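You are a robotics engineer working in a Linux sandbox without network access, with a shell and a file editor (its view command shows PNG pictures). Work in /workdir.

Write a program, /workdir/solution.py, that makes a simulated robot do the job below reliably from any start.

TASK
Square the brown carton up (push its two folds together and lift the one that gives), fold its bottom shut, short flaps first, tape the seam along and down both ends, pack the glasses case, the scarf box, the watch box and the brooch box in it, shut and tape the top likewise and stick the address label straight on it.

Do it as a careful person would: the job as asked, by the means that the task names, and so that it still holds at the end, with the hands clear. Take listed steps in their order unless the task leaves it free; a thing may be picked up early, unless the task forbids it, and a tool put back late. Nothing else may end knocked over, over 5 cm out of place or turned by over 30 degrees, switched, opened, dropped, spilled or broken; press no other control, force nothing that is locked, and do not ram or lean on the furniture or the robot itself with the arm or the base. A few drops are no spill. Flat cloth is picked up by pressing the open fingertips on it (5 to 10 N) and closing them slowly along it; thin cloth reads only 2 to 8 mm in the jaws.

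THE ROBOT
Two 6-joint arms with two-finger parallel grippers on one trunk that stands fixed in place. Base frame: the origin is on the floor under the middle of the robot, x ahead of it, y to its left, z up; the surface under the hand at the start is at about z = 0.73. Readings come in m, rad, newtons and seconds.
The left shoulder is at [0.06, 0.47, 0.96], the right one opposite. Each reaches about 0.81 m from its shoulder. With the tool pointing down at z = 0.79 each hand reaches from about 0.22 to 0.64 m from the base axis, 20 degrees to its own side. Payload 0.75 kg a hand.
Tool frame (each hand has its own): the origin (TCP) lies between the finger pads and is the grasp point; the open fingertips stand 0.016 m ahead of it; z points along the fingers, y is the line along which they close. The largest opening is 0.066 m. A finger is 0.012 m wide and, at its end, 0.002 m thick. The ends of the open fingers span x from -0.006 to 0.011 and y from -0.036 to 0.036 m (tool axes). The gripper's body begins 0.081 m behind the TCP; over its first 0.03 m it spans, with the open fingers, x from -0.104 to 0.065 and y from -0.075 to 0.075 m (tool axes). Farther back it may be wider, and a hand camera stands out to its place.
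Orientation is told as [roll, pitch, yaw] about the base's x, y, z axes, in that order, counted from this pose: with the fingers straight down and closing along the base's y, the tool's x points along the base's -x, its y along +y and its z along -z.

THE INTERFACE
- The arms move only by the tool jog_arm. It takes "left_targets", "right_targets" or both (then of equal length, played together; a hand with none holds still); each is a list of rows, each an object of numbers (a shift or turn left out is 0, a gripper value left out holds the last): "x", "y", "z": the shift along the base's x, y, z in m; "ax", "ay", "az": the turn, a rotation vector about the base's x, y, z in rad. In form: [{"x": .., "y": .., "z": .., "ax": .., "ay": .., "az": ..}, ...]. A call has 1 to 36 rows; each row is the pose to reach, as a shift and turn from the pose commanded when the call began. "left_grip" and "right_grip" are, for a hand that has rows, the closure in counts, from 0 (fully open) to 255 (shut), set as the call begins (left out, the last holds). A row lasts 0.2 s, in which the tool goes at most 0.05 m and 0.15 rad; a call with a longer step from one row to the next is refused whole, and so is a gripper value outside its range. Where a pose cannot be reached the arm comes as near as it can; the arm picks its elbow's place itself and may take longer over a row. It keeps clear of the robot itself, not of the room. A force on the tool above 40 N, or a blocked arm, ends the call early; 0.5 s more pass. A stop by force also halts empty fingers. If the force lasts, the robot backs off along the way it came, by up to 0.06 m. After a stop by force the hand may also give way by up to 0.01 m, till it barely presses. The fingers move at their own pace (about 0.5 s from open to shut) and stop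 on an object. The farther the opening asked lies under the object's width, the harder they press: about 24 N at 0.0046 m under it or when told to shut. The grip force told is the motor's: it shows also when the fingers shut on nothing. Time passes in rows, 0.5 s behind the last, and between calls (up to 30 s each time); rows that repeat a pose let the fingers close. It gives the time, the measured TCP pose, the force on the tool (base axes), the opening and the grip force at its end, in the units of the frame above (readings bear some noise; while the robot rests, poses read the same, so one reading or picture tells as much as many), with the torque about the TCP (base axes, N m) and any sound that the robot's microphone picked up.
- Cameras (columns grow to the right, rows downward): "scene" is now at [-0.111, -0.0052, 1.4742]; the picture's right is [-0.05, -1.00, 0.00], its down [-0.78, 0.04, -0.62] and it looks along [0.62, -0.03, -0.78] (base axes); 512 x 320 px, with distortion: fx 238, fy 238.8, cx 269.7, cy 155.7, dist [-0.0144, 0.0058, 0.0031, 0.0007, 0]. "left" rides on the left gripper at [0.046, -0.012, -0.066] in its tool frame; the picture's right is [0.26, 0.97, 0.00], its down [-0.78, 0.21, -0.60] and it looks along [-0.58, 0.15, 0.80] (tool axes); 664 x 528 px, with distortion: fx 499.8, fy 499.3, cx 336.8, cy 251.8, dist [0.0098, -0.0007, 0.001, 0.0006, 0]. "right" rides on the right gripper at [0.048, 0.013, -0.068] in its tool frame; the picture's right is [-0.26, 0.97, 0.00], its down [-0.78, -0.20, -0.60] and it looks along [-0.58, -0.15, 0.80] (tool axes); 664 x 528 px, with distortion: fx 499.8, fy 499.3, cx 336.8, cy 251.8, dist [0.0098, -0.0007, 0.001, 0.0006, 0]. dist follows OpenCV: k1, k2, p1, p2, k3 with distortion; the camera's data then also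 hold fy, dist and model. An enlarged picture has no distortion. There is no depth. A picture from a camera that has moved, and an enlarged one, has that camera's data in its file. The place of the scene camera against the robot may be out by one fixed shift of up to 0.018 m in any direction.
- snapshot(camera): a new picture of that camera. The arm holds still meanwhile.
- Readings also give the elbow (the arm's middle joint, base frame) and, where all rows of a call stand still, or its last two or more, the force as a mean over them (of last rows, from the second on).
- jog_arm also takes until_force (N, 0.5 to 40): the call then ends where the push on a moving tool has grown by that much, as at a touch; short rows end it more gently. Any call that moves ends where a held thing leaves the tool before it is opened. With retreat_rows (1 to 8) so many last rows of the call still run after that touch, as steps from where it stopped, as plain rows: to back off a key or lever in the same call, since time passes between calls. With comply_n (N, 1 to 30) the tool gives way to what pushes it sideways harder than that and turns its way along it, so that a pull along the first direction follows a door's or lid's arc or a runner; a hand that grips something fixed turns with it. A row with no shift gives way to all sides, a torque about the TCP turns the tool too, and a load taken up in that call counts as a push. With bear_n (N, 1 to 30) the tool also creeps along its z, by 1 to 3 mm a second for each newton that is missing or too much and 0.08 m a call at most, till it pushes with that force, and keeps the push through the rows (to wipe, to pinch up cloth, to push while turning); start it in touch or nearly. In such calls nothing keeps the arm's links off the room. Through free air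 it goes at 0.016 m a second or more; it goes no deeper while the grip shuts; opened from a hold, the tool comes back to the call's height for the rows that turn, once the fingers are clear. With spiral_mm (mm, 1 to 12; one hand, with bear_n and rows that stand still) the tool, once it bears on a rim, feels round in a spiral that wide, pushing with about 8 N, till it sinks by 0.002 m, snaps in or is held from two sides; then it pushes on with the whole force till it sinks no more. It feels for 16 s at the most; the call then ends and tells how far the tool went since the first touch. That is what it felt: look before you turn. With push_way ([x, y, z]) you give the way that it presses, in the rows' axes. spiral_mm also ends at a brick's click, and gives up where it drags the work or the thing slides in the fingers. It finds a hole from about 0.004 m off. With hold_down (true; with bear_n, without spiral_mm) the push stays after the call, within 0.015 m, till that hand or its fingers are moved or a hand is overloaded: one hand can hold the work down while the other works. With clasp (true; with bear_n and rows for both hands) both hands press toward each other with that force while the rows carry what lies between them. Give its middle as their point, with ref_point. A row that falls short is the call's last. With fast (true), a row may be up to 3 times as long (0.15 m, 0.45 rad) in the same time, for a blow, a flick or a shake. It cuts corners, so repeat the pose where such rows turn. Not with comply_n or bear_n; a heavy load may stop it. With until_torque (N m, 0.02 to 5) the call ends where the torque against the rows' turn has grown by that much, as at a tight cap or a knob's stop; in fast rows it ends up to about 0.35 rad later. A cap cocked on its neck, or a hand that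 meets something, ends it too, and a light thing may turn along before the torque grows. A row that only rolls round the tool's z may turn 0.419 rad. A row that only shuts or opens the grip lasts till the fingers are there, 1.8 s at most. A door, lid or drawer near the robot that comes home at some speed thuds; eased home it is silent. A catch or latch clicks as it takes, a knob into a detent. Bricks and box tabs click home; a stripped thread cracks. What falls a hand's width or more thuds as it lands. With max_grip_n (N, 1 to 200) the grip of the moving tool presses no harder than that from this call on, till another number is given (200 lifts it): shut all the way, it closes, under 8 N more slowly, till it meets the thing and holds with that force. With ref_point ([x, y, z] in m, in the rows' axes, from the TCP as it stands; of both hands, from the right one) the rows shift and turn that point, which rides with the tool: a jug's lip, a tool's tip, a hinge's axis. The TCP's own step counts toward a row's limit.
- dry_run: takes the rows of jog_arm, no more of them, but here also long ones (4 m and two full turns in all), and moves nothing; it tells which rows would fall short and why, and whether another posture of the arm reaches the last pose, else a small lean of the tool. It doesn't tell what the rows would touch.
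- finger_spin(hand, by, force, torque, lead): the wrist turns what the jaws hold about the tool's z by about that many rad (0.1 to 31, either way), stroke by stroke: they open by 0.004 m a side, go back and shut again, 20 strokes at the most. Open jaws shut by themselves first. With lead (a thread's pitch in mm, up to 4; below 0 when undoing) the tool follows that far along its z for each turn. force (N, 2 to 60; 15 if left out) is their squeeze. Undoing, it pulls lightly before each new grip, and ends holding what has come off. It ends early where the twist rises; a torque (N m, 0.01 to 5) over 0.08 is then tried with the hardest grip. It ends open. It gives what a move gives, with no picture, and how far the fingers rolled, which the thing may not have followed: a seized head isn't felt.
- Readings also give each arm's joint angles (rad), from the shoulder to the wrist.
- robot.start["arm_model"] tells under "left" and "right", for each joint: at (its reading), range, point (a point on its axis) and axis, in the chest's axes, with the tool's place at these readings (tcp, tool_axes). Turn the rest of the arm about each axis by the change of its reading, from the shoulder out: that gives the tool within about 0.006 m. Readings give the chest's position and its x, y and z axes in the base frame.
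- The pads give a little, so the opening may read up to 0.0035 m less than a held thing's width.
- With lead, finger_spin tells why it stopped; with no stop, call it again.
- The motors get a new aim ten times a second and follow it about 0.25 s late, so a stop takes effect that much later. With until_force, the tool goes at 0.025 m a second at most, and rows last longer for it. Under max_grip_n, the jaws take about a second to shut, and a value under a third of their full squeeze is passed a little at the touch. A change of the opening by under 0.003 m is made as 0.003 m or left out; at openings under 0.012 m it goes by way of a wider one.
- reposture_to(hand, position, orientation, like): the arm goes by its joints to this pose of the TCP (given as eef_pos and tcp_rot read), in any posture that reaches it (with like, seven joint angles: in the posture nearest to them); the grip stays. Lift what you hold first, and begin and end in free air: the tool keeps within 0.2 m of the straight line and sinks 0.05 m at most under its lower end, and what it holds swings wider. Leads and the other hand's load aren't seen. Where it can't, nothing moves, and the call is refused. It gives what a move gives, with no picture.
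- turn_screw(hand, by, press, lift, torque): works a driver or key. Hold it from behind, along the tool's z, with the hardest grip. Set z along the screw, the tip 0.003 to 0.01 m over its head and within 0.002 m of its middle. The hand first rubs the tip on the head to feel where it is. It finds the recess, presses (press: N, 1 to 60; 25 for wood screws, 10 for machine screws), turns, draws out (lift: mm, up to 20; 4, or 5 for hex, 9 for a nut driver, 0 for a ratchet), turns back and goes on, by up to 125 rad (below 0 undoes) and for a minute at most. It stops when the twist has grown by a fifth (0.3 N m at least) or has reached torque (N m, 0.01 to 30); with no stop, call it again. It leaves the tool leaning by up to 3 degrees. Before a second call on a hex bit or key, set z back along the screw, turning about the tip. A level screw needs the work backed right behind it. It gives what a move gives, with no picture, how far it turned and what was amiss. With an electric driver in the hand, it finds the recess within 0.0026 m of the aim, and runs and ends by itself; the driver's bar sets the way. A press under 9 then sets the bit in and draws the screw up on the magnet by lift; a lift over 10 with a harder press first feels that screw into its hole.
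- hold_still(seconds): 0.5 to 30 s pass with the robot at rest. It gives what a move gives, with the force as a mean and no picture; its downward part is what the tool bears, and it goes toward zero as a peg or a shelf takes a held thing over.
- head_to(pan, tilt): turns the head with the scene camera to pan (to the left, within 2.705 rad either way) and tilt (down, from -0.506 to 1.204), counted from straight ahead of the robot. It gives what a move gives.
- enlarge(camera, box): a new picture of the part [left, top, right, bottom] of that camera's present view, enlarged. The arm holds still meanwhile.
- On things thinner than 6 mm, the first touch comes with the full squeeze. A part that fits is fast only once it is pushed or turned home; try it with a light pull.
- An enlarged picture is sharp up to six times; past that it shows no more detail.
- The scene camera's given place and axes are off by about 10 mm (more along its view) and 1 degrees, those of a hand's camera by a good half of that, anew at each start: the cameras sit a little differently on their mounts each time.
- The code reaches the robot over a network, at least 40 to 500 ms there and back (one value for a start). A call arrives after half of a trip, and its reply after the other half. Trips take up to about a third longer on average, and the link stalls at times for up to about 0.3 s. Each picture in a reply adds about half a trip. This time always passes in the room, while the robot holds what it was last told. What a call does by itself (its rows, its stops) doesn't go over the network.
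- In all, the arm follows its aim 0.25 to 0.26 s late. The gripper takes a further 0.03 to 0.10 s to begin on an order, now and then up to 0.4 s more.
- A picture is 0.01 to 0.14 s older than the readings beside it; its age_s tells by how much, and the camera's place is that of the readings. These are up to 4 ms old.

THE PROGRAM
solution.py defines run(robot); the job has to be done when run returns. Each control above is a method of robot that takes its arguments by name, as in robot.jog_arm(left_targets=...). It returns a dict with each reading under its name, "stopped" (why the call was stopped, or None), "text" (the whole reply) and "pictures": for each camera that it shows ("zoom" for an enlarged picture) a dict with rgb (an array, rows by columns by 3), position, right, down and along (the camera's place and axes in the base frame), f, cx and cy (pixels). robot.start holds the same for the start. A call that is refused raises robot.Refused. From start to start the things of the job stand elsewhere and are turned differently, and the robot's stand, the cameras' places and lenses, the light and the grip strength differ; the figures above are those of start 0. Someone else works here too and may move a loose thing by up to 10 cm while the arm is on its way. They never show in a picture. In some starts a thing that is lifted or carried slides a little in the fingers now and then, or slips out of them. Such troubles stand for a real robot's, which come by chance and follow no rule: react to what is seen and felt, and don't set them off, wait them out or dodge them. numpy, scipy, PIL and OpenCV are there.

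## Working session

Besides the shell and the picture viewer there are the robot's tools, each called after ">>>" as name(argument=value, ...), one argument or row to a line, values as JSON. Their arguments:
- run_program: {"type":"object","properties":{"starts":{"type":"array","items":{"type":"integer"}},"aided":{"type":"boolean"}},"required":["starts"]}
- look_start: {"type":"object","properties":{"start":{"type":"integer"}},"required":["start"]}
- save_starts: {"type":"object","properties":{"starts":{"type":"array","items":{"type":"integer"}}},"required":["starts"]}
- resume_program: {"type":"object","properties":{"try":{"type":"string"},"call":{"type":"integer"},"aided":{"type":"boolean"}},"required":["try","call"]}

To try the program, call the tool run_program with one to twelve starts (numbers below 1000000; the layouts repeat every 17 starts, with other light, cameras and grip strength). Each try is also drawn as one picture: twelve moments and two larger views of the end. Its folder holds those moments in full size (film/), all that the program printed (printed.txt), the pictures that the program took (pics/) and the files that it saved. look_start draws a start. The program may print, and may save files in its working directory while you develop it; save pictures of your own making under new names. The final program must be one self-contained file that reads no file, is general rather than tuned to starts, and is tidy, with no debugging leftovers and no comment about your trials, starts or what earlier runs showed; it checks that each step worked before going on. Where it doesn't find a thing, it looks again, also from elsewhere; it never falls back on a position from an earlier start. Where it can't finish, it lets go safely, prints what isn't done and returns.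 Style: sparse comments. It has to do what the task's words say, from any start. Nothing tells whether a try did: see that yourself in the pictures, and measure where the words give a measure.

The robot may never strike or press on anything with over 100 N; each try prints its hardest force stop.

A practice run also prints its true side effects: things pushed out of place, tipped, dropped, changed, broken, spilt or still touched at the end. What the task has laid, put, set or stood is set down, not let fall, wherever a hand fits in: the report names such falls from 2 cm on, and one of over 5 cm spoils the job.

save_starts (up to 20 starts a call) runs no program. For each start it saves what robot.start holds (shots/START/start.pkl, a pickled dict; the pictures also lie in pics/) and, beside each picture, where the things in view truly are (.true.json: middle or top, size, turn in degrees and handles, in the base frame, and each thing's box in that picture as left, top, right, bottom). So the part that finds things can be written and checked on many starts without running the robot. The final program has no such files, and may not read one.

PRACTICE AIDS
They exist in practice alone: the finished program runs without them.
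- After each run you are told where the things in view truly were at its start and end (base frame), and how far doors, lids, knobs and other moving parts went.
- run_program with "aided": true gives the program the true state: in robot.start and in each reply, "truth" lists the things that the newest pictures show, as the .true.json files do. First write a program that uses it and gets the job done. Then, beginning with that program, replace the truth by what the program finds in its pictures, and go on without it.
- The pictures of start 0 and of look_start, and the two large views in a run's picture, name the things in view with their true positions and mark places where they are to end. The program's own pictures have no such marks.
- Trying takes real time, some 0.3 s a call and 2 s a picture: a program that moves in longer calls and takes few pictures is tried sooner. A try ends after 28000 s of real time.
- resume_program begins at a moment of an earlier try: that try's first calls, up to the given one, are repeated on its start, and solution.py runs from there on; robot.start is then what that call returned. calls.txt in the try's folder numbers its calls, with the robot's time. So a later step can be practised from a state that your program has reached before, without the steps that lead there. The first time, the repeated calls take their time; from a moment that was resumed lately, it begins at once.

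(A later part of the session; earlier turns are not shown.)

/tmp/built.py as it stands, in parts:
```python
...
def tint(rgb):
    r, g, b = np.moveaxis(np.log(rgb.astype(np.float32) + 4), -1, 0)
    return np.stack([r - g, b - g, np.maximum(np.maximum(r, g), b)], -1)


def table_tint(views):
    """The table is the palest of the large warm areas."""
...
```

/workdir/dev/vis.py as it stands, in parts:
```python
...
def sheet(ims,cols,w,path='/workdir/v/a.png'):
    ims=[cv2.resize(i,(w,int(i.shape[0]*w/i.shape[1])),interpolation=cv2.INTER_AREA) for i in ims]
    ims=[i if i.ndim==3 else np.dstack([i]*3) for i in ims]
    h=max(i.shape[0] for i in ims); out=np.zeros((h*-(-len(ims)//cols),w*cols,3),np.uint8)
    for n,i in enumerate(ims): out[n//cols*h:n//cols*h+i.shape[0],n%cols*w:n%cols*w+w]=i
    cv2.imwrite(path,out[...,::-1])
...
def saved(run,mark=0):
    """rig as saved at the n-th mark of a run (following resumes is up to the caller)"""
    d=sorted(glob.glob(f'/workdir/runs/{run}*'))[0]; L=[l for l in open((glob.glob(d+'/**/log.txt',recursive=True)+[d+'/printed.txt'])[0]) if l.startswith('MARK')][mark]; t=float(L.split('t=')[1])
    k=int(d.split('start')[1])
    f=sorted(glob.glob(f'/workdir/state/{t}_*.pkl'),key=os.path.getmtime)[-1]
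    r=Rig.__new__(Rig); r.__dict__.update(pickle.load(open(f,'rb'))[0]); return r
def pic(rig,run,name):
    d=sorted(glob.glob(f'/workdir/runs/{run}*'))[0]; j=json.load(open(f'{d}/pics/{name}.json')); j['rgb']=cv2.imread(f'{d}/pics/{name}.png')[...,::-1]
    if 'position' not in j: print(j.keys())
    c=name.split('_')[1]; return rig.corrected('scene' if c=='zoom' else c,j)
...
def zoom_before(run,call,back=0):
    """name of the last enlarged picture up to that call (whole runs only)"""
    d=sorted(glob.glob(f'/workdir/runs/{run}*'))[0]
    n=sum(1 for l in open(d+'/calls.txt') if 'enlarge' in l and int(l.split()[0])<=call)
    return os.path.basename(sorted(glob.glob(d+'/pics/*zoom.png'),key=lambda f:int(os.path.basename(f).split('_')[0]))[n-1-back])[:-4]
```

```bash
cd /workdir && cat src/10_geometry.py src/20_rig.py
```

```text
"""Squares, folds, tapes, packs and labels a carton with two arms."""
import contextlib
import itertools

import cv2
import numpy as np
from scipy.optimize import least_squares
from scipy.spatial.transform import Rotation

HANDS = ("left", "right")
SIDE = {"left": 1, "right": -1}
TABLE = 0.73
FULL = 0.066
X, Y, Z = np.eye(3)
DOWN = np.diag([-1.0, 1.0, -1.0])
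rad = np.radians


class Failed(Exception):
    """A step did not work and trying again has not helped."""


def vec(*a):
    return np.array(a[0] if len(a) == 1 else a, float)


def norm(v):
    return float(np.linalg.norm(v))


def unit(v):
    return vec(v) / norm(v)


def wrap(a, period=2 * np.pi):
    return (a + period / 2) % period - period / 2


def heading(a):
    return vec(np.cos(a), np.sin(a), 0)


def bearing(v):
    return float(np.arctan2(v[1], v[0]))


def turn(v):
    return Rotation.from_rotvec(v).as_matrix()


def rotvec(R):
    return Rotation.from_matrix(R).as_rotvec()


def spin(axis, a):
    """Rotation matrices about base axis 0, 1 or 2."""
    a = np.asarray(a, float)
    R = np.zeros(a.shape + (3, 3))
    i, j = (axis + 1) % 3, (axis + 2) % 3
    R[..., axis, axis] = 1
    R[..., i, i] = R[..., j, j] = np.cos(a)
    R[..., j, i] = np.sin(a)
    R[..., i, j] = -np.sin(a)
    return R


def rx(a):
    return spin(0, a)


def ry(a):
    return spin(1, a)


def rz(a):
    return spin(2, a)


def facing(z, x):
    """Tool axes with the fingers along z and the tool's x as near x as can be."""
    z = unit(z)
    x = unit(x - z * (x @ z))
    return np.c_[x, np.cross(z, x), z]


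def slanted(way, degrees):
    """Downward, leaning by so many degrees toward a level way."""
    return unit(way) * np.sin(rad(degrees)) - Z * np.cos(rad(degrees))


def tip_at(point, R):
    return point - 0.016 * R[:, 2], R


def between(a, b, t):
    return a[0] + (b[0] - a[0]) * t, turn(rotvec(b[1] @ a[1].T) * t) @ a[1]


# Arm kinematics

LOWER = vec(-3.0, -1.8, 0.035, -2.92, 0.15, -2.92)
UPPER = vec(3.0, 1.2217, 3.106, 2.92, 2.199, 2.92)
STIFFNESS = vec(62, 220, 200, 20, 40, 15)
SAG = vec(0, 0.035, 0.03, 0.07, 0.035, 0)
FRICTION = vec(2.4, 0, 4.4, 3.3, 4.3, 3) / 1000
LOAD_FRICTION = vec(0, 0.027, 0.0086, 0, 0, 0)
UPPER_ARM = vec(0.0595, 0, 0.3)


def shoulder(hand):
    return vec(0.06, 0.47 * SIDE[hand], 0.96)


def chain(hand, q):
    """TCP, tool axes, elbow and wrist for one or many sets of joint angles."""
    q, s = np.asarray(q), -SIDE[hand]
    R = rz(s * q[..., 0]) @ ry(q[..., 1])
    elbow = shoulder(hand) + R @ UPPER_ARM
    R = R @ ry(q[..., 2])
    wrist = elbow + 0.3 * R[..., 2]
    R = R @ rz(s * q[..., 3]) @ ry(q[..., 4]) @ rz(s * q[..., 5])
    return wrist + 0.2 * R[..., 2], R, elbow, wrist


def forward(hand, q):
    return chain(hand, q)[:2]


def inverse(hand, p, R):
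    """Joint angles for a pose; the arm is stretched toward one that is too far."""
    w = p - 0.2 * R[:, 2] - shoulder(hand)
    link, kink = norm(UPPER_ARM), np.arctan2(UPPER_ARM[0], UPPER_ARM[2])
    bend = np.arccos(np.clip((w @ w - link ** 2 - 0.09) / (0.6 * link), -1, 1))
    lean = np.arctan2(norm(w[:2]), w[2]) - np.arctan2(0.3 * np.sin(bend), link + 0.3 * np.cos(bend))
    M = (rz(bearing(w)) @ ry(lean + bend)).T @ R
    s = -SIDE[hand]
    return vec(s * bearing(w), lean - kink, bend + kink, s * np.arctan2(M[1, 2], M[0, 2]),
               np.arccos(np.clip(M[2, 2], -1, 1)), s * np.arctan2(M[2, 1], -M[2, 0]))


def slack(hand, pose):
    """How far, in rad, the nearest joint is from its end or the arm from being stretched."""
    q = inverse(hand, *pose)
    return min((q - LOWER).min(), (UPPER - q).min(), (q[2] - 0.33) / 2)


def levers(hand, q, local):
    """How a point on the tool moves with each joint."""
    p, R = forward(hand, q + np.eye(7, 6) * 1e-5)
    points = p + R @ local
    return (points[:6] - points[6]) / 1e-5


def pressing(hand, pose, force, point):
    """The pose to command so that the soft arm, held at this pose, exerts this force at a point."""
    q = inverse(hand, *pose)
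    return forward(hand, q + levers(hand, q, pose[1].T @ (point - pose[0])) @ force / STIFFNESS)


# Clearance: the arm is a set of balls, the room a set of upright boxes

HAND_BALLS = vec([(0, s * y, z, r) for s in (-1, 1) for y, z, r in
                  ((0.028, 0.006, 0.012), (0.034, -0.02, 0.018), (0.04, -0.05, 0.026), (0.05, -0.1, 0.03))]
                 + [(0, 0, -0.1, 0.035), (-0.05, 0, -0.1, 0.03), (-0.08, 0, -0.1, 0.028),
                    (0.046, 0, -0.072, 0.024), (0, 0, -0.15, 0.042), (0, 0, -0.2, 0.042)])


def balls(hand, q, load=()):
    p, R, elbow, wrist = chain(hand, np.atleast_2d(q))
    local = np.vstack([HAND_BALLS, *load])
    t = np.linspace(0, 0.85, 6)[:, None]
    centres = np.concatenate([p[:, None] + np.einsum("nij,kj->nki", R, local[:, :3]),
                              elbow[:, None] + t * (wrist - elbow)[:, None]], 1)
    return centres, np.r_[local[:, 3], np.full(len(t), 0.04)]


def block(centre, yaw, half_x, half_y, top):
    return vec(centre[0], centre[1], yaw, half_x, half_y, top)


def gap_to_blocks(centres, radii, blocks):
    b = vec(blocks)
    d = centres[..., None, :2] - b[:, :2]
    c, s = np.cos(b[:, 2]), np.sin(b[:, 2])
    out = np.stack([abs(d[..., 0] * c + d[..., 1] * s) - b[:, 3], abs(d[..., 1] * c - d[..., 0] * s) - b[:, 4],
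                    centres[..., None, 2] - b[:, 5]])
    gap = np.linalg.norm(np.maximum(out, 0), axis=0) + np.minimum(out.max(0), 0)
    return (gap.min(-1) - radii).min(-1)


def hand_points(opening):
    """The hand in finer detail than its balls."""
    fingers = [(x, s * (opening / 2 + 0.001 + min(0.46 * d, 0.026)), 0.016 - d, 0.001) for d in (0, 0.012, 0.025, 0.04, 0.055, 0.065)
               for x in (-0.41 * d, 0.004, 0.009 + 0.2 * d + 0.007 * (d > 0.06)) for s in (-1, 1)]
    body = [(x, y, -0.082, 0.01) for x in (-0.012, 0.012) for y in np.linspace(-0.066, 0.066, 5)]
    return np.vstack([fingers, body, (0.054, 0, -0.085, 0.02), (-0.05, 0, -0.11, 0.025), (-0.085, 0, -0.105, 0.024), HAND_BALLS[-2:]])


def clearance(hand, pose, blocks, points=hand_points(FULL)):
    centres, radii = balls(hand, inverse(hand, *pose))
    centres = np.vstack([pose[0] + points[:, :3] @ pose[1].T, centres[0, len(HAND_BALLS):]])
    return gap_to_blocks(centres, np.r_[points[:, 3], radii[len(HAND_BALLS):]], blocks)


def gap_between(a, b):
    d = np.linalg.norm(a[0][:, :, None] - b[0][:, None], axis=-1) - a[1][:, None] - b[1]
    return d.min((1, 2))


def joint_line(points, step):
    out = [points[0][None]]
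        n = int(abs(b - a).max() / step) + 1
        out.append(a + (b - a) * np.arange(1, n + 1)[:, None] / n)
    return np.vstack(out)


# Cameras

class View:
    """A picture with the place and axes (right, down, along) of its camera."""

    shares, weight = None, 1.0

    def __init__(self, picture):
        self.rgb = np.ascontiguousarray(picture["rgb"], np.uint8)
        self.place = vec(picture["position"])
        u, _, v = np.linalg.svd(np.c_[picture["right"], picture["down"], picture["along"]])
        self.axes = u @ v
        self.focal = vec(picture["f"], picture.get("fy", picture["f"]))
        self.middle = vec(picture["cx"], picture["cy"])
        self.dist = vec(picture.get("dist", np.zeros(5)))

    def pixel(self, points):
        d = (np.asarray(points, float) - self.place) @ self.axes
        x, y = np.moveaxis(np.clip(d[..., :2] / np.maximum(d[..., 2:], 1e-3), -2, 2), -1, 0)
        k1, k2, p1, p2, k3 = self.dist
        r = x * x + y * y
        g = 1 + k1 * r + k2 * r ** 2 + k3 * r ** 3
        bent = [x * g + 2 * p1 * x * y + p2 * (r + 2 * x * x), y * g + 2 * p2 * x * y + p1 * (r + 2 * y * y)]
        return np.stack(bent, -1) * self.focal + self.middle

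    def sees(self, points, margin=2):
        uv = self.pixel(points)
        return ((uv > margin) & (uv < vec(self.rgb.shape[1::-1]) - 1 - margin)).all(-1)

    def sample(self, grid, image=None):
        uv = self.pixel(grid).astype(np.float32)
        return cv2.remap(self.rgb if image is None else image, uv[..., 0], uv[..., 1], cv2.INTER_LINEAR)


def plane(origin, down, right, rows, cols):
    return origin + np.arange(rows)[:, None, None] * down + np.arange(cols)[:, None] * right


# Motion

ROOM = {"table": block((0, 0), 0, 3, 3, TABLE), "platform": block((-0.81, 0), 0, 1, 1, 0.85),
        "mast": block((-1, 0), 0, 1, 0.25, 2),
        "left base": block((0.06, 0.47), 0, 0.06, 0.06, 0.98), "right base": block((0.06, -0.47), 0, 0.06, 0.06, 0.98)}
PARK = {"left": (vec(0.32, 0.5, 1.02), DOWN), "right": (vec(0.3, -0.64, 1.02), DOWN)}


class Rig:
    """Moves the arms in true coordinates and takes pictures with corrected cameras."""

    def __init__(self, robot):
        self.robot, self.now = robot, robot.start
        self.offset = {h: np.zeros(6) for h in HANDS}
        self.askew = {c: np.zeros(6) for c in HANDS + ("scene",)}
        self.sent = {h: self.reading(h) for h in HANDS}
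        self.aim = dict(self.sent)
        self.trim = {h: np.zeros(6) for h in HANDS}
        self.drift = {h: np.zeros(6) for h in HANDS}
        self.weight = {h: (0.0, np.zeros(3)) for h in HANDS}
        self.unsure = set(HANDS)
        self.load = {h: () for h in HANDS}
        self.blocks = dict(ROOM, unseen=block((0, 0), 0, 3, 3, 0.82), back=block((1.66, 0), 0, 1, 3, 0.98))
        self.mount, self.overview, self.table_tint, self.things = {}, None, {}, {}
        self.rise, self.edge, self.rips, self.gun, self.home = np.zeros(3), 0.2, 0, None, None
        for h in HANDS:
            view, (p, R) = View(robot.start["pictures"][h]), self.reading(h)
            self.mount[h] = R.T @ (view.place - p), R.T @ view.axes

    def reading(self, hand):
        return vec(self.now[hand + "_eef_pos"]), Rotation.from_euler("xyz", self.now[hand + "_tcp_rot"]).as_matrix() @ DOWN

    def joints(self, hand):
        return np.delete(vec(self.now[hand + "_joint angles"]), 2) + self.offset[hand]

    def pose(self, hand):
        p, R = forward(hand, self.joints(hand))
        return p + self.rise, R

    def tip(self, hand):
        p, R = self.pose(hand)
        return p + 0.016 * R[:, 2]

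    def width(self, hand):
        return self.now[hand + "_gripper_width"]

    def allowance(self, hand, q):
        """What the joints must be told beyond their aim, for their offsets, sag and friction."""
        lift = levers(hand, q, vec(-0.02, 0, -0.1))[:, 2]
        newtons, point = self.weight[hand]
        return (SAG * lift + newtons * levers(hand, q, point)[:, 2] / STIFFNESS + self.trim[hand] - self.offset[hand]
                + (FRICTION + LOAD_FRICTION * abs(lift)) * self.drift[hand])

    def adopt(self, hand):
        """Takes the read pose as the commanded one."""
        self.sent[hand], self.aim[hand] = self.reading(hand), self.pose(hand)
        self.trim[hand], self.drift[hand] = np.zeros(6), np.zeros(6)

    def follow(self, ways, speed=0.03, swing=0.12, rest=0, grips=None, **options):
        """Leads the hands through equally long lists of poses."""
        def split(starts, ends, length, angle):
            n = 1 + int(max(max(norm(b[0] - a[0]) / length, norm(rotvec(b[1] @ a[1].T)) / angle) for a, b in zip(starts, ends)))
            return [[between(a, b, (i + 1) / n) for a, b in zip(starts, ends)] for i in range(n)]

        def told(hand, pose):
            q = inverse(hand, *pose)
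            if slack(hand, pose) < -0.1:
                raise Failed(f"the {hand} hand cannot reach {pose[0].round(2)}")
            self.drift[hand] = np.clip(self.drift[hand] + (q - inverse(hand, *self.aim[hand])) / 0.003, -1, 1)
            self.aim[hand] = pose
            p, R = forward(hand, q + self.allowance(hand, q))
            return forward(hand, np.clip(inverse(hand, p - self.rise, R), np.minimum(LOWER, -UPPER), UPPER - 0.003))

        steps = [[self.sent[h] for h in ways]]
        for poses in zip(*ways.values()):
            for step in split([self.aim[h] for h in ways], poses, speed, swing):
                steps += split(steps[-1], [told(h, pose) for h, pose in zip(ways, step)], 0.0495, 0.149)
        rows = dict(zip(ways, map(list, zip(*steps))))
        rows = {h: r[1:] + r[-1:] * rest for h, r in rows.items()}
        for h, opening in (grips or {}).items():
            options[h + "_grip"] = int(round(255 * (1 - np.clip(opening / 0.066, 0, 1))))
        while any(rows.values()):
            n = min(next((i for i, (_, R) in enumerate(r) if i == 36 or norm(rotvec(R @ self.sent[h][1].T)) > 2.8), len(r))
                    for h, r in rows.items())
            for h, r in rows.items():
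                p0, R0 = self.sent[h]
                options[h + "_targets"] = [dict(zip(("x", "y", "z", "ax", "ay", "az"), np.r_[p - p0, rotvec(R @ R0.T)].tolist()))
                                           for p, R in r[:n]]
            self.now = self.robot.jog_arm(**options)
            self.rips += sum(line.count("rip") for line in self.now["text"].splitlines() if line.startswith("heard"))
            why = self.now["stopped"] or ("out of reach" if "out of reach" in self.now["text"] else None)
            if why:
                for h in ways:
                    self.adopt(h)
                    self.unsure.add(h)
                    if "left the tool" in why and (len(ways) == 1 or h + " hand" in why):
                        self.load[h], self.weight[h] = (), (0.0, np.zeros(3))
                raise Failed(why)
            for h, r in rows.items():
                self.sent[h], rows[h] = r[n - 1], r[n:]

    def lead(self, steps, **options):
        self.follow({h: [step[h] for step in steps] for h in HANDS}, **options)

    def line(self, hand, *poses, grip=None, **options):
        self.follow({hand: poses}, grips=None if grip is None else {hand: grip}, **options)

    def shift(self, hand, by, **options):
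        self.line(hand, (self.aim[hand][0] + by, self.aim[hand][1]), **options)

    def grip(self, hand, opening, rest=3, **options):
        self.line(hand, self.aim[hand], grip=opening, rest=rest, **options)
        return self.width(hand)

    def settle(self, *hands, within=0.002):
        """Takes out what is left between the aimed and the reached pose."""
        for _ in range(3):
            off = [h for h in hands if norm(self.aim[h][0] - self.pose(h)[0]) > within
                   or norm(rotvec(self.aim[h][1] @ self.pose(h)[1].T)) > 12 * within]
            if not off:
                return
            for h in off:
                miss = inverse(h, *self.aim[h]) - inverse(h, *self.pose(h))
                self.trim[h] = np.clip(self.trim[h] + miss, -0.05, 0.05)
                self.drift[h] = np.clip(self.drift[h] + miss / 0.003, -1, 1)
            self.follow({h: [self.aim[h]] for h in off}, rest=1)

    def effort(self, ways):
        """The force with which hands push these ways, judged by how far they stay behind."""
        lag = sum((self.aim[h][0] - self.pose(h)[0]) @ way for h, way in ways.items())
        return lag / sum((pressing(h, self.aim[h], way, self.tip(h))[0] - self.aim[h][0]) @ way for h, way in ways.items())

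    def resync(self, hand):
        """After a stop the commanded pose is not known exactly, so it is set anew."""
        told = self.reading(hand)
        try:
            self.now = self.robot.reposture_to(hand=hand, position=told[0].tolist(), orientation=list(self.now[hand + "_tcp_rot"]),
                                               like=list(self.now[hand + "_joint angles"]))
        except self.robot.Refused:
            return
        self.adopt(hand)
        self.sent[hand] = told
        self.unsure.discard(hand)

    def route(self, hand, goal, beside):
        other = HANDS[1 - HANDS.index(hand)]
        still = balls(other, beside, self.load[other])
        start = inverse(hand, *self.aim[hand])

        def gaps(q):
            moving = balls(hand, q, self.load[hand])
            return np.minimum(gap_to_blocks(*moving, list(self.blocks.values())), gap_between(moving, still))

        ends, rng = gaps(vec(start, goal)) - 0.004, np.random.default_rng(0)
        if gap_between(balls(hand, goal, self.load[hand]), still)[0] < -0.01:
            return None
        up = vec(0, -0.25, 0, 0, 0, 0)
        tries = [[start + up * a, goal + up * b] for a, b in ((0, 0), (0, 1), (1, 0), (1, 1), (2, 1), (1, 2), (2, 2))]
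        for spread in np.linspace(0.1, 0.9, 500):
            tries.append([start + (goal - start) * t + up + rng.normal(0, spread, 6) for t in (0.25, 0.75)])
        for vias in tries:
            q = joint_line([start, *[v if norm(v - e) == 0 else np.clip(v, LOWER + 0.12, UPPER - 0.12)
                                     for v, e in zip(vias, (start, goal))], goal], 0.035)
            need = np.minimum(np.minimum(ends[0] + 0.08 * abs(q - start).max(1), ends[1] + 0.08 * abs(q - goal).max(1)), 0.02)
            if q[:, 2].min() > min(0.33, start[2], goal[2]) - 0.01 and (gaps(q) > need).all():
                return q
        return None

    def travel(self, goals, pace=1.0, grips=None):
        """Brings hands to poses through free air, by their joints."""
        for h in self.unsure & set(goals):
            self.resync(h)
        for order in (list(goals), list(goals)[::-1])[:len(goals)]:
            at, routes = {h: inverse(h, *self.aim[h]) for h in HANDS}, {}
            for h in order:
                at[h] = inverse(h, *goals[h])
                routes[h] = self.route(h, at[h], at[HANDS[1 - HANDS.index(h)]])
                self.trim[h] = np.zeros(6)
            if all(q is not None for q in routes.values()):
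                break
        else:
            raise Failed("no free way for the " + " and ".join(goals) + " arm")
        n, timed = 1, {}
        for h, q in routes.items():
            p, R = forward(h, q)
            cost = np.max([np.linalg.norm(np.diff(p, axis=0), axis=1) / 0.04, abs(np.diff(q, axis=0)).max(1) / 0.17,
                           Rotation.from_matrix(R[1:] @ R[:-1].transpose(0, 2, 1)).magnitude() / 0.13], 0)
            timed[h] = np.r_[0, np.cumsum(cost + 1e-9)] / pace
            n = max(n, int(timed[h][-1]) + 1)
        rows = {h: np.c_[tuple(np.interp(np.linspace(0, t[-1], n + 1)[1:], t, c) for c in routes[h].T)] for h, t in timed.items()}
        together = len(rows) == 1 or gap_between(*[balls(h, rows[h], self.load[h]) for h in HANDS]).min() > 0.02
        for group in [list(rows)] if together else [[h] for h in rows]:
            self.follow({h: list(zip(*forward(h, rows[h]))) for h in group}, speed=0.05, swing=0.15, rest=1,
                        grips={h: g for h, g in (grips or {}).items() if h in group})

    def go(self, hand, pose, grip=None, pace=1.0):
        self.travel({hand: pose}, pace, None if grip is None else {hand: grip})

    def park(self, *hands):
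        away = {h: PARK[h] for h in hands if norm(self.aim[h][0] - PARK[h][0]) > 0.03}
        if away:
            self.travel(away)

    def withdraw(self, *hands):
        """Eases off, lets go and backs the hands away along their fingers and upward, as far as they easily can."""
        for h in hands:
            self.resync(h)
            self.load[h], self.weight[h] = (), (0.0, np.zeros(3))
        for h in hands:
            p, R = self.aim[h]
            away = max(((p - R[:, 2] * back + Z * up, R) for back, up in ((0.04, 0.05), (0.07, 0), (0, 0.06), (0.03, 0))),
                       key=lambda pose: min(slack(h, pose), 0.02))
            with contextlib.suppress(Failed):
                self.grip(h, min(self.width(h) + 0.012, FULL), max_grip_n=200)
                self.line(h, away, speed=0.015)
        self.park(*hands)

    def others(self, *names):
        return [b for name, b in self.blocks.items() if name not in names]

    def camera(self, name, given, offset=None, askew=None):
        """Where a camera truly is. Given is its told place and axes or, on a hand, the arm's read joints."""
        e = self.askew[name] if askew is None else askew
        if name == "scene":
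            return given[0] + e[:3] + self.rise, turn(e[3:]) @ given[1]
        p, R = forward(name, given + (self.offset[name] if offset is None else offset))
        return p + R @ (self.mount[name][0] + e[:3]) + self.rise, R @ turn(e[3:]) @ self.mount[name][1]

    def corrected(self, name, picture):
        view = View(picture)
        view.name, view.given = name, (view.place, view.axes)
        if name != "scene":
            R = view.axes @ self.mount[name][1].T
            view.given = inverse(name, view.place - R @ self.mount[name][0], R)
        view.place, view.axes = self.camera(name, view.given)
        return view

    def look(self, name):
        return self.corrected(name, self.robot.snapshot(camera=name)["pictures"][name])

    def zoom(self, point, times):
        """An enlarged picture of the scene camera round a point."""
        if self.overview is None:
            self.overview = self.look("scene")
        size = vec(self.overview.rgb.shape[1::-1])
        half = size / times / 2
        uv = np.clip(self.overview.pixel(point), half, size - 1 - half)
        reply = self.robot.enlarge(camera="scene", box=[int(v) for v in np.r_[uv - half, uv + half]])
        return self.corrected("scene", reply["pictures"]["zoom"])

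    def glances(self, point, times, free=()):
        """Ever wider pictures of a place, then with the free hands out of the way, then from these hands."""
        yield self.zoom(point, times)
        yield self.zoom(point, times * 0.65)
        if free:
            self.park(*free)
            yield self.zoom(point, times * 0.8)
            yield self.zoom(point, 1.8)
        for hand in free:
            view = self.peer(hand, point, [point + vec(dx, SIDE[hand] * dy, up) for dx, dy, up in
                                           ((0, 0.15, 0.33), (-0.1, 0.25, 0.3), (-0.15, 0, 0.3))])
            self.park(hand)
            if view:
                yield view

    def search(self, what, spot, point, times, free=()):
        for view in self.glances(point, times, free):
            found = spot(view)
            if found:
                return found
        raise Failed(f"the {what} is not seen as it should be")

    def peer(self, hand, target, places):
        """A picture of a point from the first of these camera places that the hand can take."""
        for place in places:
            poses = [(place - R @ self.mount[hand][0], R) for R in (facing(target - place, heading(a) + 0.01 * Z) @ self.mount[hand][1].T
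                                                                    for a in np.linspace(0, 2 * np.pi, 24, endpoint=False))]
            poses.sort(key=lambda pose: abs(inverse(hand, *pose)[5]) * 0.05 - min(slack(hand, pose), 0.25))
            for pose in poses[:12]:
                if slack(hand, pose) > 0.05 and gap_to_blocks(*balls(hand, inverse(hand, *pose)), list(self.blocks.values()))[0] > 0.02:
                    self.go(hand, pose)
                    return self.look(hand)
        return None
```

```bash
cd /workdir && cat dev/t43.py dev/vis.py dev/env.py dev/job.py; ls; ls shots | wc -l; ls -d runs/* tries/* 2>/dev/null | tail -5
```

```text
from vis import *
import env
ims=[]
for run,call,ang in (('110_start25',63,FLAT),('110_start25',156,FLAT),('110_start27',112,SQUARE),('110_start27',115,SQUARE)):
    r=saved(run,0); v=pic(r,run,zoom_before(run,call)); f=carton_evidence(r,v)
    got=[]; e0=env.edge_match
    def spy(view,found,parts): got.append(parts); return e0(view,found,parts)
    env.edge_match=spy; s=env.spot_sleeve(r,v,[ang]); env.edge_match=e0
    print(run,call,s,env_last.v,r.table_tint['scene']); ims+=overlay(v,f,got[-1])
sheet(ims,4,400)
import sys; sys.path.insert(0,'/workdir/dev')
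from env import *
import env
def data(k): return pickle.load(open(f'/workdir/data/{k}.pkl','rb'))
def sheet(ims,cols,w,path='/workdir/v/a.png'):
    ims=[cv2.resize(i,(w,int(i.shape[0]*w/i.shape[1])),interpolation=cv2.INTER_AREA) for i in ims]
    ims=[i if i.ndim==3 else np.dstack([i]*3) for i in ims]
    h=max(i.shape[0] for i in ims); out=np.zeros((h*-(-len(ims)//cols),w*cols,3),np.uint8)
    for n,i in enumerate(ims): out[n//cols*h:n//cols*h+i.shape[0],n%cols*w:n%cols*w+w]=i
    cv2.imwrite(path,out[...,::-1])
import json
def saved(run,mark=0):
    """rig as saved at the n-th mark of a run (following resumes is up to the caller)"""
    d=sorted(glob.glob(f'/workdir/runs/{run}*'))[0]; L=[l for l in open((glob.glob(d+'/**/log.txt',recursive=True)+[d+'/printed.txt'])[0]) if l.startswith('MARK')][mark]; t=float(L.split('t=')[1])
    k=int(d.split('start')[1])
    f=sorted(glob.glob(f'/workdir/state/{t}_*.pkl'),key=os.path.getmtime)[-1]
    r=Rig.__new__(Rig); r.__dict__.update(pickle.load(open(f,'rb'))[0]); return r
def pic(rig,run,name):
    d=sorted(glob.glob(f'/workdir/runs/{run}*'))[0]; j=json.load(open(f'{d}/pics/{name}.json')); j['rgb']=cv2.imread(f'{d}/pics/{name}.png')[...,::-1]
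    if 'position' not in j: print(j.keys())
    c=name.split('_')[1]; return rig.corrected('scene' if c=='zoom' else c,j)
def overlay(view,found,parts):
    im=view.rgb.copy(); cv2.drawContours(im,cv2.findContours(outline(view,parts),cv2.RETR_LIST,cv2.CHAIN_APPROX_NONE)[0],-1,(0,255,0),1)
    e=np.dstack([np.uint8(127+127*found)]*3); cv2.drawContours(e,cv2.findContours(outline(view,parts),cv2.RETR_LIST,cv2.CHAIN_APPROX_NONE)[0],-1,(0,255,0),1); return [im,e]
def marks(run):
    d=sorted(glob.glob(f'/workdir/runs/{run}*'))[0]
    return [(l.split()[1],int(l.split('call ')[1].split()[0])) for l in open(d+'/log.txt') if l.startswith('MARK')]
def zoom_before(run,call,back=0):
    """name of the last enlarged picture up to that call (whole runs only)"""
    d=sorted(glob.glob(f'/workdir/runs/{run}*'))[0]
    n=sum(1 for l in open(d+'/calls.txt') if 'enlarge' in l and int(l.split()[0])<=call)
    return os.path.basename(sorted(glob.glob(d+'/pics/*zoom.png'),key=lambda f:int(os.path.basename(f).split('_')[0]))[n-1-back])[:-4]
"""dev harness: loads src/*.py into this namespace and adds state saving and truth"""
import glob,os,pickle,time,sys
for _f in sorted(glob.glob('/workdir/src/*.py')): exec(compile(open(_f).read(),_f,'exec'))
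np.set_printoptions(precision=3,suppress=True,linewidth=170)
deg=np.degrees
class Spy:
    def __init__(s,robot):
        s._r=robot; s.start=robot.start; s.Refused=robot.Refused; s.n=0; s.truth={}; s.fresh={}; s.last=robot.start; s.log=[]; s._take(robot.start)
    def _take(s,r):
        if 'left_eef_pos' in r: s.last=r
        for t in r.get('truth') or []: s.truth[t['name']]=t
        if r.get('truth') and r.get('pictures'): s.fresh={t['name']:t for t in r['truth']}
    def __getattr__(s,k):
        f=getattr(s._r,k)
        def g(**kw):
            s.n+=1
            try: r=f(**kw)
            except s.Refused as e: print(f'   [{s.n}] REFUSED {k}',str(e)[:200]); raise
            s._take(r)
            extra=[l for l in r['text'].split('\n') if l and not l.startswith(('time','left_','right_','chest','head','left joints','right joints','stops so far','hardest'))]
            if extra and k not in('snapshot','enlarge','head_to'): print(f'   [{s.n}]>>',' | '.join(extra).replace('the force on the tool changed by as much as was asked; the commanded pose now lies on the row\'s line, as far along as the tool got','touch')[:200])
            if r.get('stopped') and 'left_force' in r: print('     F',r['left_force'],r['right_force'],'qL',r['left_joint angles'],'qR',r['right_joint angles'])
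            return r
        return g
def _key(r): return vec(r['time'],*r['left_eef_pos'],*r['right_eef_pos'])
def mark(rig,name):
    spy=rig.robot; rig.now=spy.hold_still(seconds=0.5)
    d={k:v for k,v in rig.__dict__.items() if k!='robot'}
    pickle.dump((d,spy.n,spy.truth),open('/workdir/state/%s.pkl'%'_'.join(map(str,_key(rig.now))),'wb')); print(f'MARK {name} call {spy.n} t={rig.now["time"]}')
def begin(robot,cls=None):
    spy=Spy(robot); cls=cls or Rig
    if robot.start['time']==0: return cls(spy)
    me=_key(robot.start); c=[]
    for f in glob.glob('/workdir/state/*.pkl'):
        d=abs(vec([float(x) for x in os.path.basename(f)[:-4].split('_')])-me)
        if d[1:].max()<0.02 and d[0]<30: c.append((round(d[1:].max()*1000+d[0],1),-os.path.getmtime(f),f))
    d,spy.n,t=pickle.load(open(min(c)[2],'rb')); spy.truth={**t,**spy.truth}; print('resumed, mismatch',min(c)[0])
    rig=cls.__new__(cls); rig.__dict__.update(d); rig.robot=spy; rig.now=robot.start
    rig.rips=getattr(rig,'rips',0); rig.home=getattr(rig,'home',None)
    if 'drift' not in d:
        rig.drift={h:np.zeros(6) for h in HANDS}; rig.trim={h:np.zeros(6) for h in HANDS}; rig.weight={h:(0.,np.zeros(3)) for h in HANDS}
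    return rig
def say(rig,tag='',hs=HANDS):
    for h in hs:
        p,R=rig.pose(h)
        print(f"[{rig.robot.n}] {tag} {h[0]} p={p} e={((p-rig.aim[h][0])*1000).round()} er={deg(rotvec(R@rig.aim[h][1].T)).round()} F={vec(rig.now[h+'_force']).round()} w={rig.width(h)}".replace(". "," ").replace(".]","]").replace("  "," "))
def cframe(rig):
    """carton centre and axes (to left wall, to back wall, to top) from the newest truth"""
    T={k.replace('brown carton','').strip():v for k,v in rig.robot.fresh.items() if k.startswith('brown carton')}
    M={'':(0,-.0867,0),'back wall':(0,.0867,0),'left wall':(.1218,0,0),'right wall':(-.1218,0,0)}
    a=[];w=[]
    for k,v in M.items():
        if k in T: a.append(v); w.append(T[k]['centre'])
    for s,m in (('front',(0,-.0867,.051)),('back',(0,.0867,.051)),('left',(.1218,0,.047)),('right',(-.1218,0,.047))):
        for e,g in (('top',1),('bottom',-1)):
            k=f'{s} {e} flap'
            if k in T: a.append((m[0],m[1],m[2]*g)); w.append(T[k]['pivot'])
    if len(a)<3: return np.zeros(3),np.eye(3)
    a=vec(a);w=vec(w); R=Rotation.align_vectors(w-w.mean(0),a-a.mean(0))[0].as_matrix()
    return w.mean(0)-R@a.mean(0),R
def cshow(rig,tag=''):
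    c,R=cframe(rig); o=[]; F=rig.robot.fresh
    for n in ('left wall','left bottom','right bottom','front bottom','back bottom','left top','right top','front top','back top'):
        t=F.get('brown carton '+n+('' if 'wall' in n else ' flap'))
        if n=='left wall' and not t: t=F.get('brown carton right wall')
        o.append('%.0f'%t['now'] if t else '?')
    print(f'{tag}:',f'c={c} long={R[:,0].round(2)} up={R[:,2].round(2)}' if o[0]=='?' or abs(float(o[0])-90)<15 else '',f'wall {o[0]} B',*o[1:5],'T',*o[5:]); return c,R
def _note(rig,tag,times=2.2):
    rig.zoom(vec(0.42,-0.17,0.87),times)
    if tag in('touch','lifted','in','dragged'): print(tag,end=' ')
    else: cshow(rig,tag)
    if getattr(rig,'verbose',1): say(rig,'')
    if tag in('touch','lifted','in','out','dragged'):
        h=[h for h in HANDS if norm(rig.aim[h][0]-PARK[h][0])>.05]; say(rig,'',h)
        near=[t for n,t in rig.robot.fresh.items() if n in ITEMS and h and norm(vec(t['centre'])-rig.pose(h[0])[0])<.1]
        if tag in('lifted','in'): print('     ',*[f"{t['name'][:5]} {t['centre']} {t['yaw']} tilt {t['tilt']}" for t in near])
Rig.note=_note
def now(rig,n):
    t=rig.robot.fresh.get('brown carton '+n) or rig.robot.truth.get('brown carton '+n); return t['now']
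def gshow(tp,tag=''):
    rig,box=tp.rig,tp.box
    rig.zoom(box.at(0,0,0.03),2.0)
    g=rig.robot.fresh.get('red tape gun')
    o,G=rig.gun; p,R=rig.pose('right'); B=np.c_[box.along,box.across,Z]; t=''
    if g:
        d=vec(g['centre'])-g['handles'][0]; M=R@slipped(rig.gun,rock=tp.rock)[1]
        def res(x):
            A=M@turn(x); return np.r_[(A@vec(.0934,.017,0)-d)/.0004,(deg(np.arccos(A[2,2]))-g['tilt'])/.3,wrap(bearing(A[:,0])-rad(g['yaw']))*norm(A[:2,0])/.003,x[0]/.2]
        x=least_squares(res,np.zeros(3)).x; A=M@turn(x)
        ro=vec(g['handles'][0])+A@vec(.234,-.032,0); c,C=cframe(rig)
        al=C[:,0]*np.sign(C[:,0]@box.along); up=C[:,2]*np.sign(C[2,2]); T=np.c_[al,np.cross(up,al),up]
        t=f"TRUE {((T.T@(ro-c)-Z*.0505)*1000).round()} err {deg(x).round()} axis {deg(T.T@A[:,2])[::2].round()} box {(c[:2]*1000).round()}"
        if getattr(rig,'handcam',0):
            v=rig.look('right'); rig.hc=getattr(rig,'hc',[])+[(tag,v.rgb,R.T@A,R.T@(ro-p))]; pickle.dump(rig.hc,open('hc.pkl','wb'))
    print(f"   {tag} w{rig.width('right')*1000:.1f} n {(tp.where()*1000).round()} rock {deg(tp.rock):.1f} {t}".replace(". "," ").replace(".]","]"))
def true_feeder(rig):
    l=rig.robot.truth['address label']; a=rad(l['yaw']); f=vec(l['centre'])+heading(a+np.pi/2)*0.026
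    return [block(f,a,.06,.059,.805),block(l['centre'],a,.038,.057,.806)]
def ishow(rig):
    for n in SIZES:
        t=rig.robot.fresh.get(n)
        if t: print('   ',n[:5],t['centre'],t['yaw'],t['tilt'],end=';')
    print()
def lshow(rig,tag,cam='left'):
    p,R=rig.pose(cam); rig.zoom(p+R[:,2]*0.05,5); l=rig.robot.fresh.get('address label')
    print(tag,'tip',p+R[:,2]*.016,'w',rig.width('left'),l and (l['centre'],l['yaw'],l['tilt'],l['foot_top_z']))

_search=Rig.search
def _s(rig,what,spot,point,times,free=()):
    n=[0]
    def sp(v):
        n[0]+=1; r=spot(v)
        if not r: print(f'   [{rig.robot.n}] miss {what} #{n[0]}',getattr(env_last,'v',''))
        return r
    r=_search(rig,what,sp,point,times,free)
    if what=='carton' and getattr(rig,'showfit',1) and not rig.gun: print(f'   fit {r.middle[:2]} {deg(r.yaw):.0f}',r.flaps.round() if hasattr(r,'flaps') else round(deg(r.angle)),env_last.v)
    return r
Rig.search=_s
class env_last: v=''
_likeness=likeness
def likeness(*a):
    r=_likeness(*a); env_last.v=vec(r).round(3); return r
_edge_match=edge_match
def edge_match(*a):
    r=_edge_match(*a); env_last.v=vec(r).round(3); env_last.all.append(env_last.v[0]); return r
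env_last.all=[]

def gauge(rig):
    """rigid map truth -> my frame, from items and gun on the table"""
    if not hasattr(rig,'gau'):
        a=[];b=[]
        for n in ITEMS+['address label']:
            t=rig.robot.truth.get(n)
            if t and n in rig.things: a.append(t['centre'][:2]); b.append(rig.things[n].middle[:2])
        t=rig.robot.truth['red tape gun']; g=rig.things['tape gun']
        a+=[t['handles'][0][:2]]*3; b+=[g.at(vec(-.234,.032,0))[:2]]*3
        a=vec(a);b=vec(b);A=a-a.mean(0);B=b-b.mean(0); th=np.arctan2((A[:,0]*B[:,1]-A[:,1]*B[:,0]).sum(),(A*B).sum())
        R=rz(th); rig.gau=R,np.r_[b.mean(0),0]-R@np.r_[a.mean(0),0]
        print('gauge',deg(th).round(2),rig.gau[1],'res',((a@R[:2,:2].T+rig.gau[1][:2]-b)*1000).round().ravel())
    return rig.gau
def fine(rig,tag=''):
    rig.zoom(vec(0.42,-0.17,0.89),3); F=rig.robot.fresh; c,R=cframe(rig)
    print(tag,c[:2],*[f"{n[0]}{F['brown carton '+n]['now']:.1f}" if 'brown carton '+n in F else '?' for n in ('left wall','left bottom flap','right bottom flap','front bottom flap','back bottom flap')],'up',R[:2,2].round(3),
      *[f"{h[0]} e={((rig.pose(h)[0]-rig.aim[h][0])*1000).round()} F={vec(rig.now[h+'_force']).round()}".replace(". "," ").replace(".]","]") for h in HANDS])
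def revive(robot,run,name,k=0):
    """rig from a named mark of a run, for a resume at a later call"""
    import vis
    rig=vis.saved(run,[i for i,m in enumerate(vis.marks(run)) if m[0].startswith(name)][k]); rig.robot=Spy(robot); rig.now=robot.start; rig.verbose=0; rig.showfit=0
    for h in HANDS: rig.adopt(h); rig.unsure.add(h)
    return rig
from env import *
import env,traceback
VERBOSE=0
def run(robot,upto=99,stage=None):
    rig=begin(robot); rig.verbose=VERBOSE; rig.showfit=0; rig.blocks.update(ROOM)
    if stage is not None: rig.stage=stage
    for i,(name,step) in enumerate(env.STEPS[:upto]):
        if i<getattr(rig,'stage',0): continue
        t=time.process_time()
        if not attempt(rig,step): print('FAILED',name); return
        rig.stage=i+1; mark(rig,f'{i}:{name.replace(" ","_")} cpu {time.process_time()-t:.0f}')
build.py
data
dev
pics
runs
shots
solution.py
src
src_091
start0
state
v
17
runs/110_start33
runs/110_start34
runs/110_start35
runs/111_start35
runs/112_start35
```

```bash
cd /workdir && cat > dev/t44.py <<'E'
from vis import *
ims=[]
for run,calls in (('110_start25',(20,63,156)),('110_start27',(20,112,115))):
    r=saved(run,0)
    for c in calls:
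        try: n=zoom_before(run,c)
        except Exception as e: print(e); continue
        v=pic(r,run,n); t=tint(cv2.GaussianBlur(v.rgb,(0,0),0.7))-r.table_tint['scene']
        m=cv2.GaussianBlur(t[...,0]+0.45*t[...,1],(0,0),1)
        ims+=[v.rgb,cv2.applyColorMap(np.uint8(np.clip((m+0.05)/0.15,0,1)*255),cv2.COLORMAP_JET)[...,::-1].copy()]
        print(run,n,v.rgb.shape,r.table_tint['scene'])
sheet(ims,4,420)
E
python dev/t44.py
```

```text
110_start25 008_zoom (320, 512, 3) [ 0.077 -0.203  5.553]
110_start25 081_zoom (320, 512, 3) [ 0.077 -0.203  5.553]
110_start25 187_zoom (320, 512, 3) [ 0.077 -0.203  5.553]
110_start27 008_zoom (320, 512, 3) [ 0.131 -0.177  5.05 ]
110_start27 138_zoom (320, 512, 3) [ 0.131 -0.177  5.05 ]
110_start27 141_zoom (320, 512, 3) [ 0.131 -0.177  5.05 ]
```

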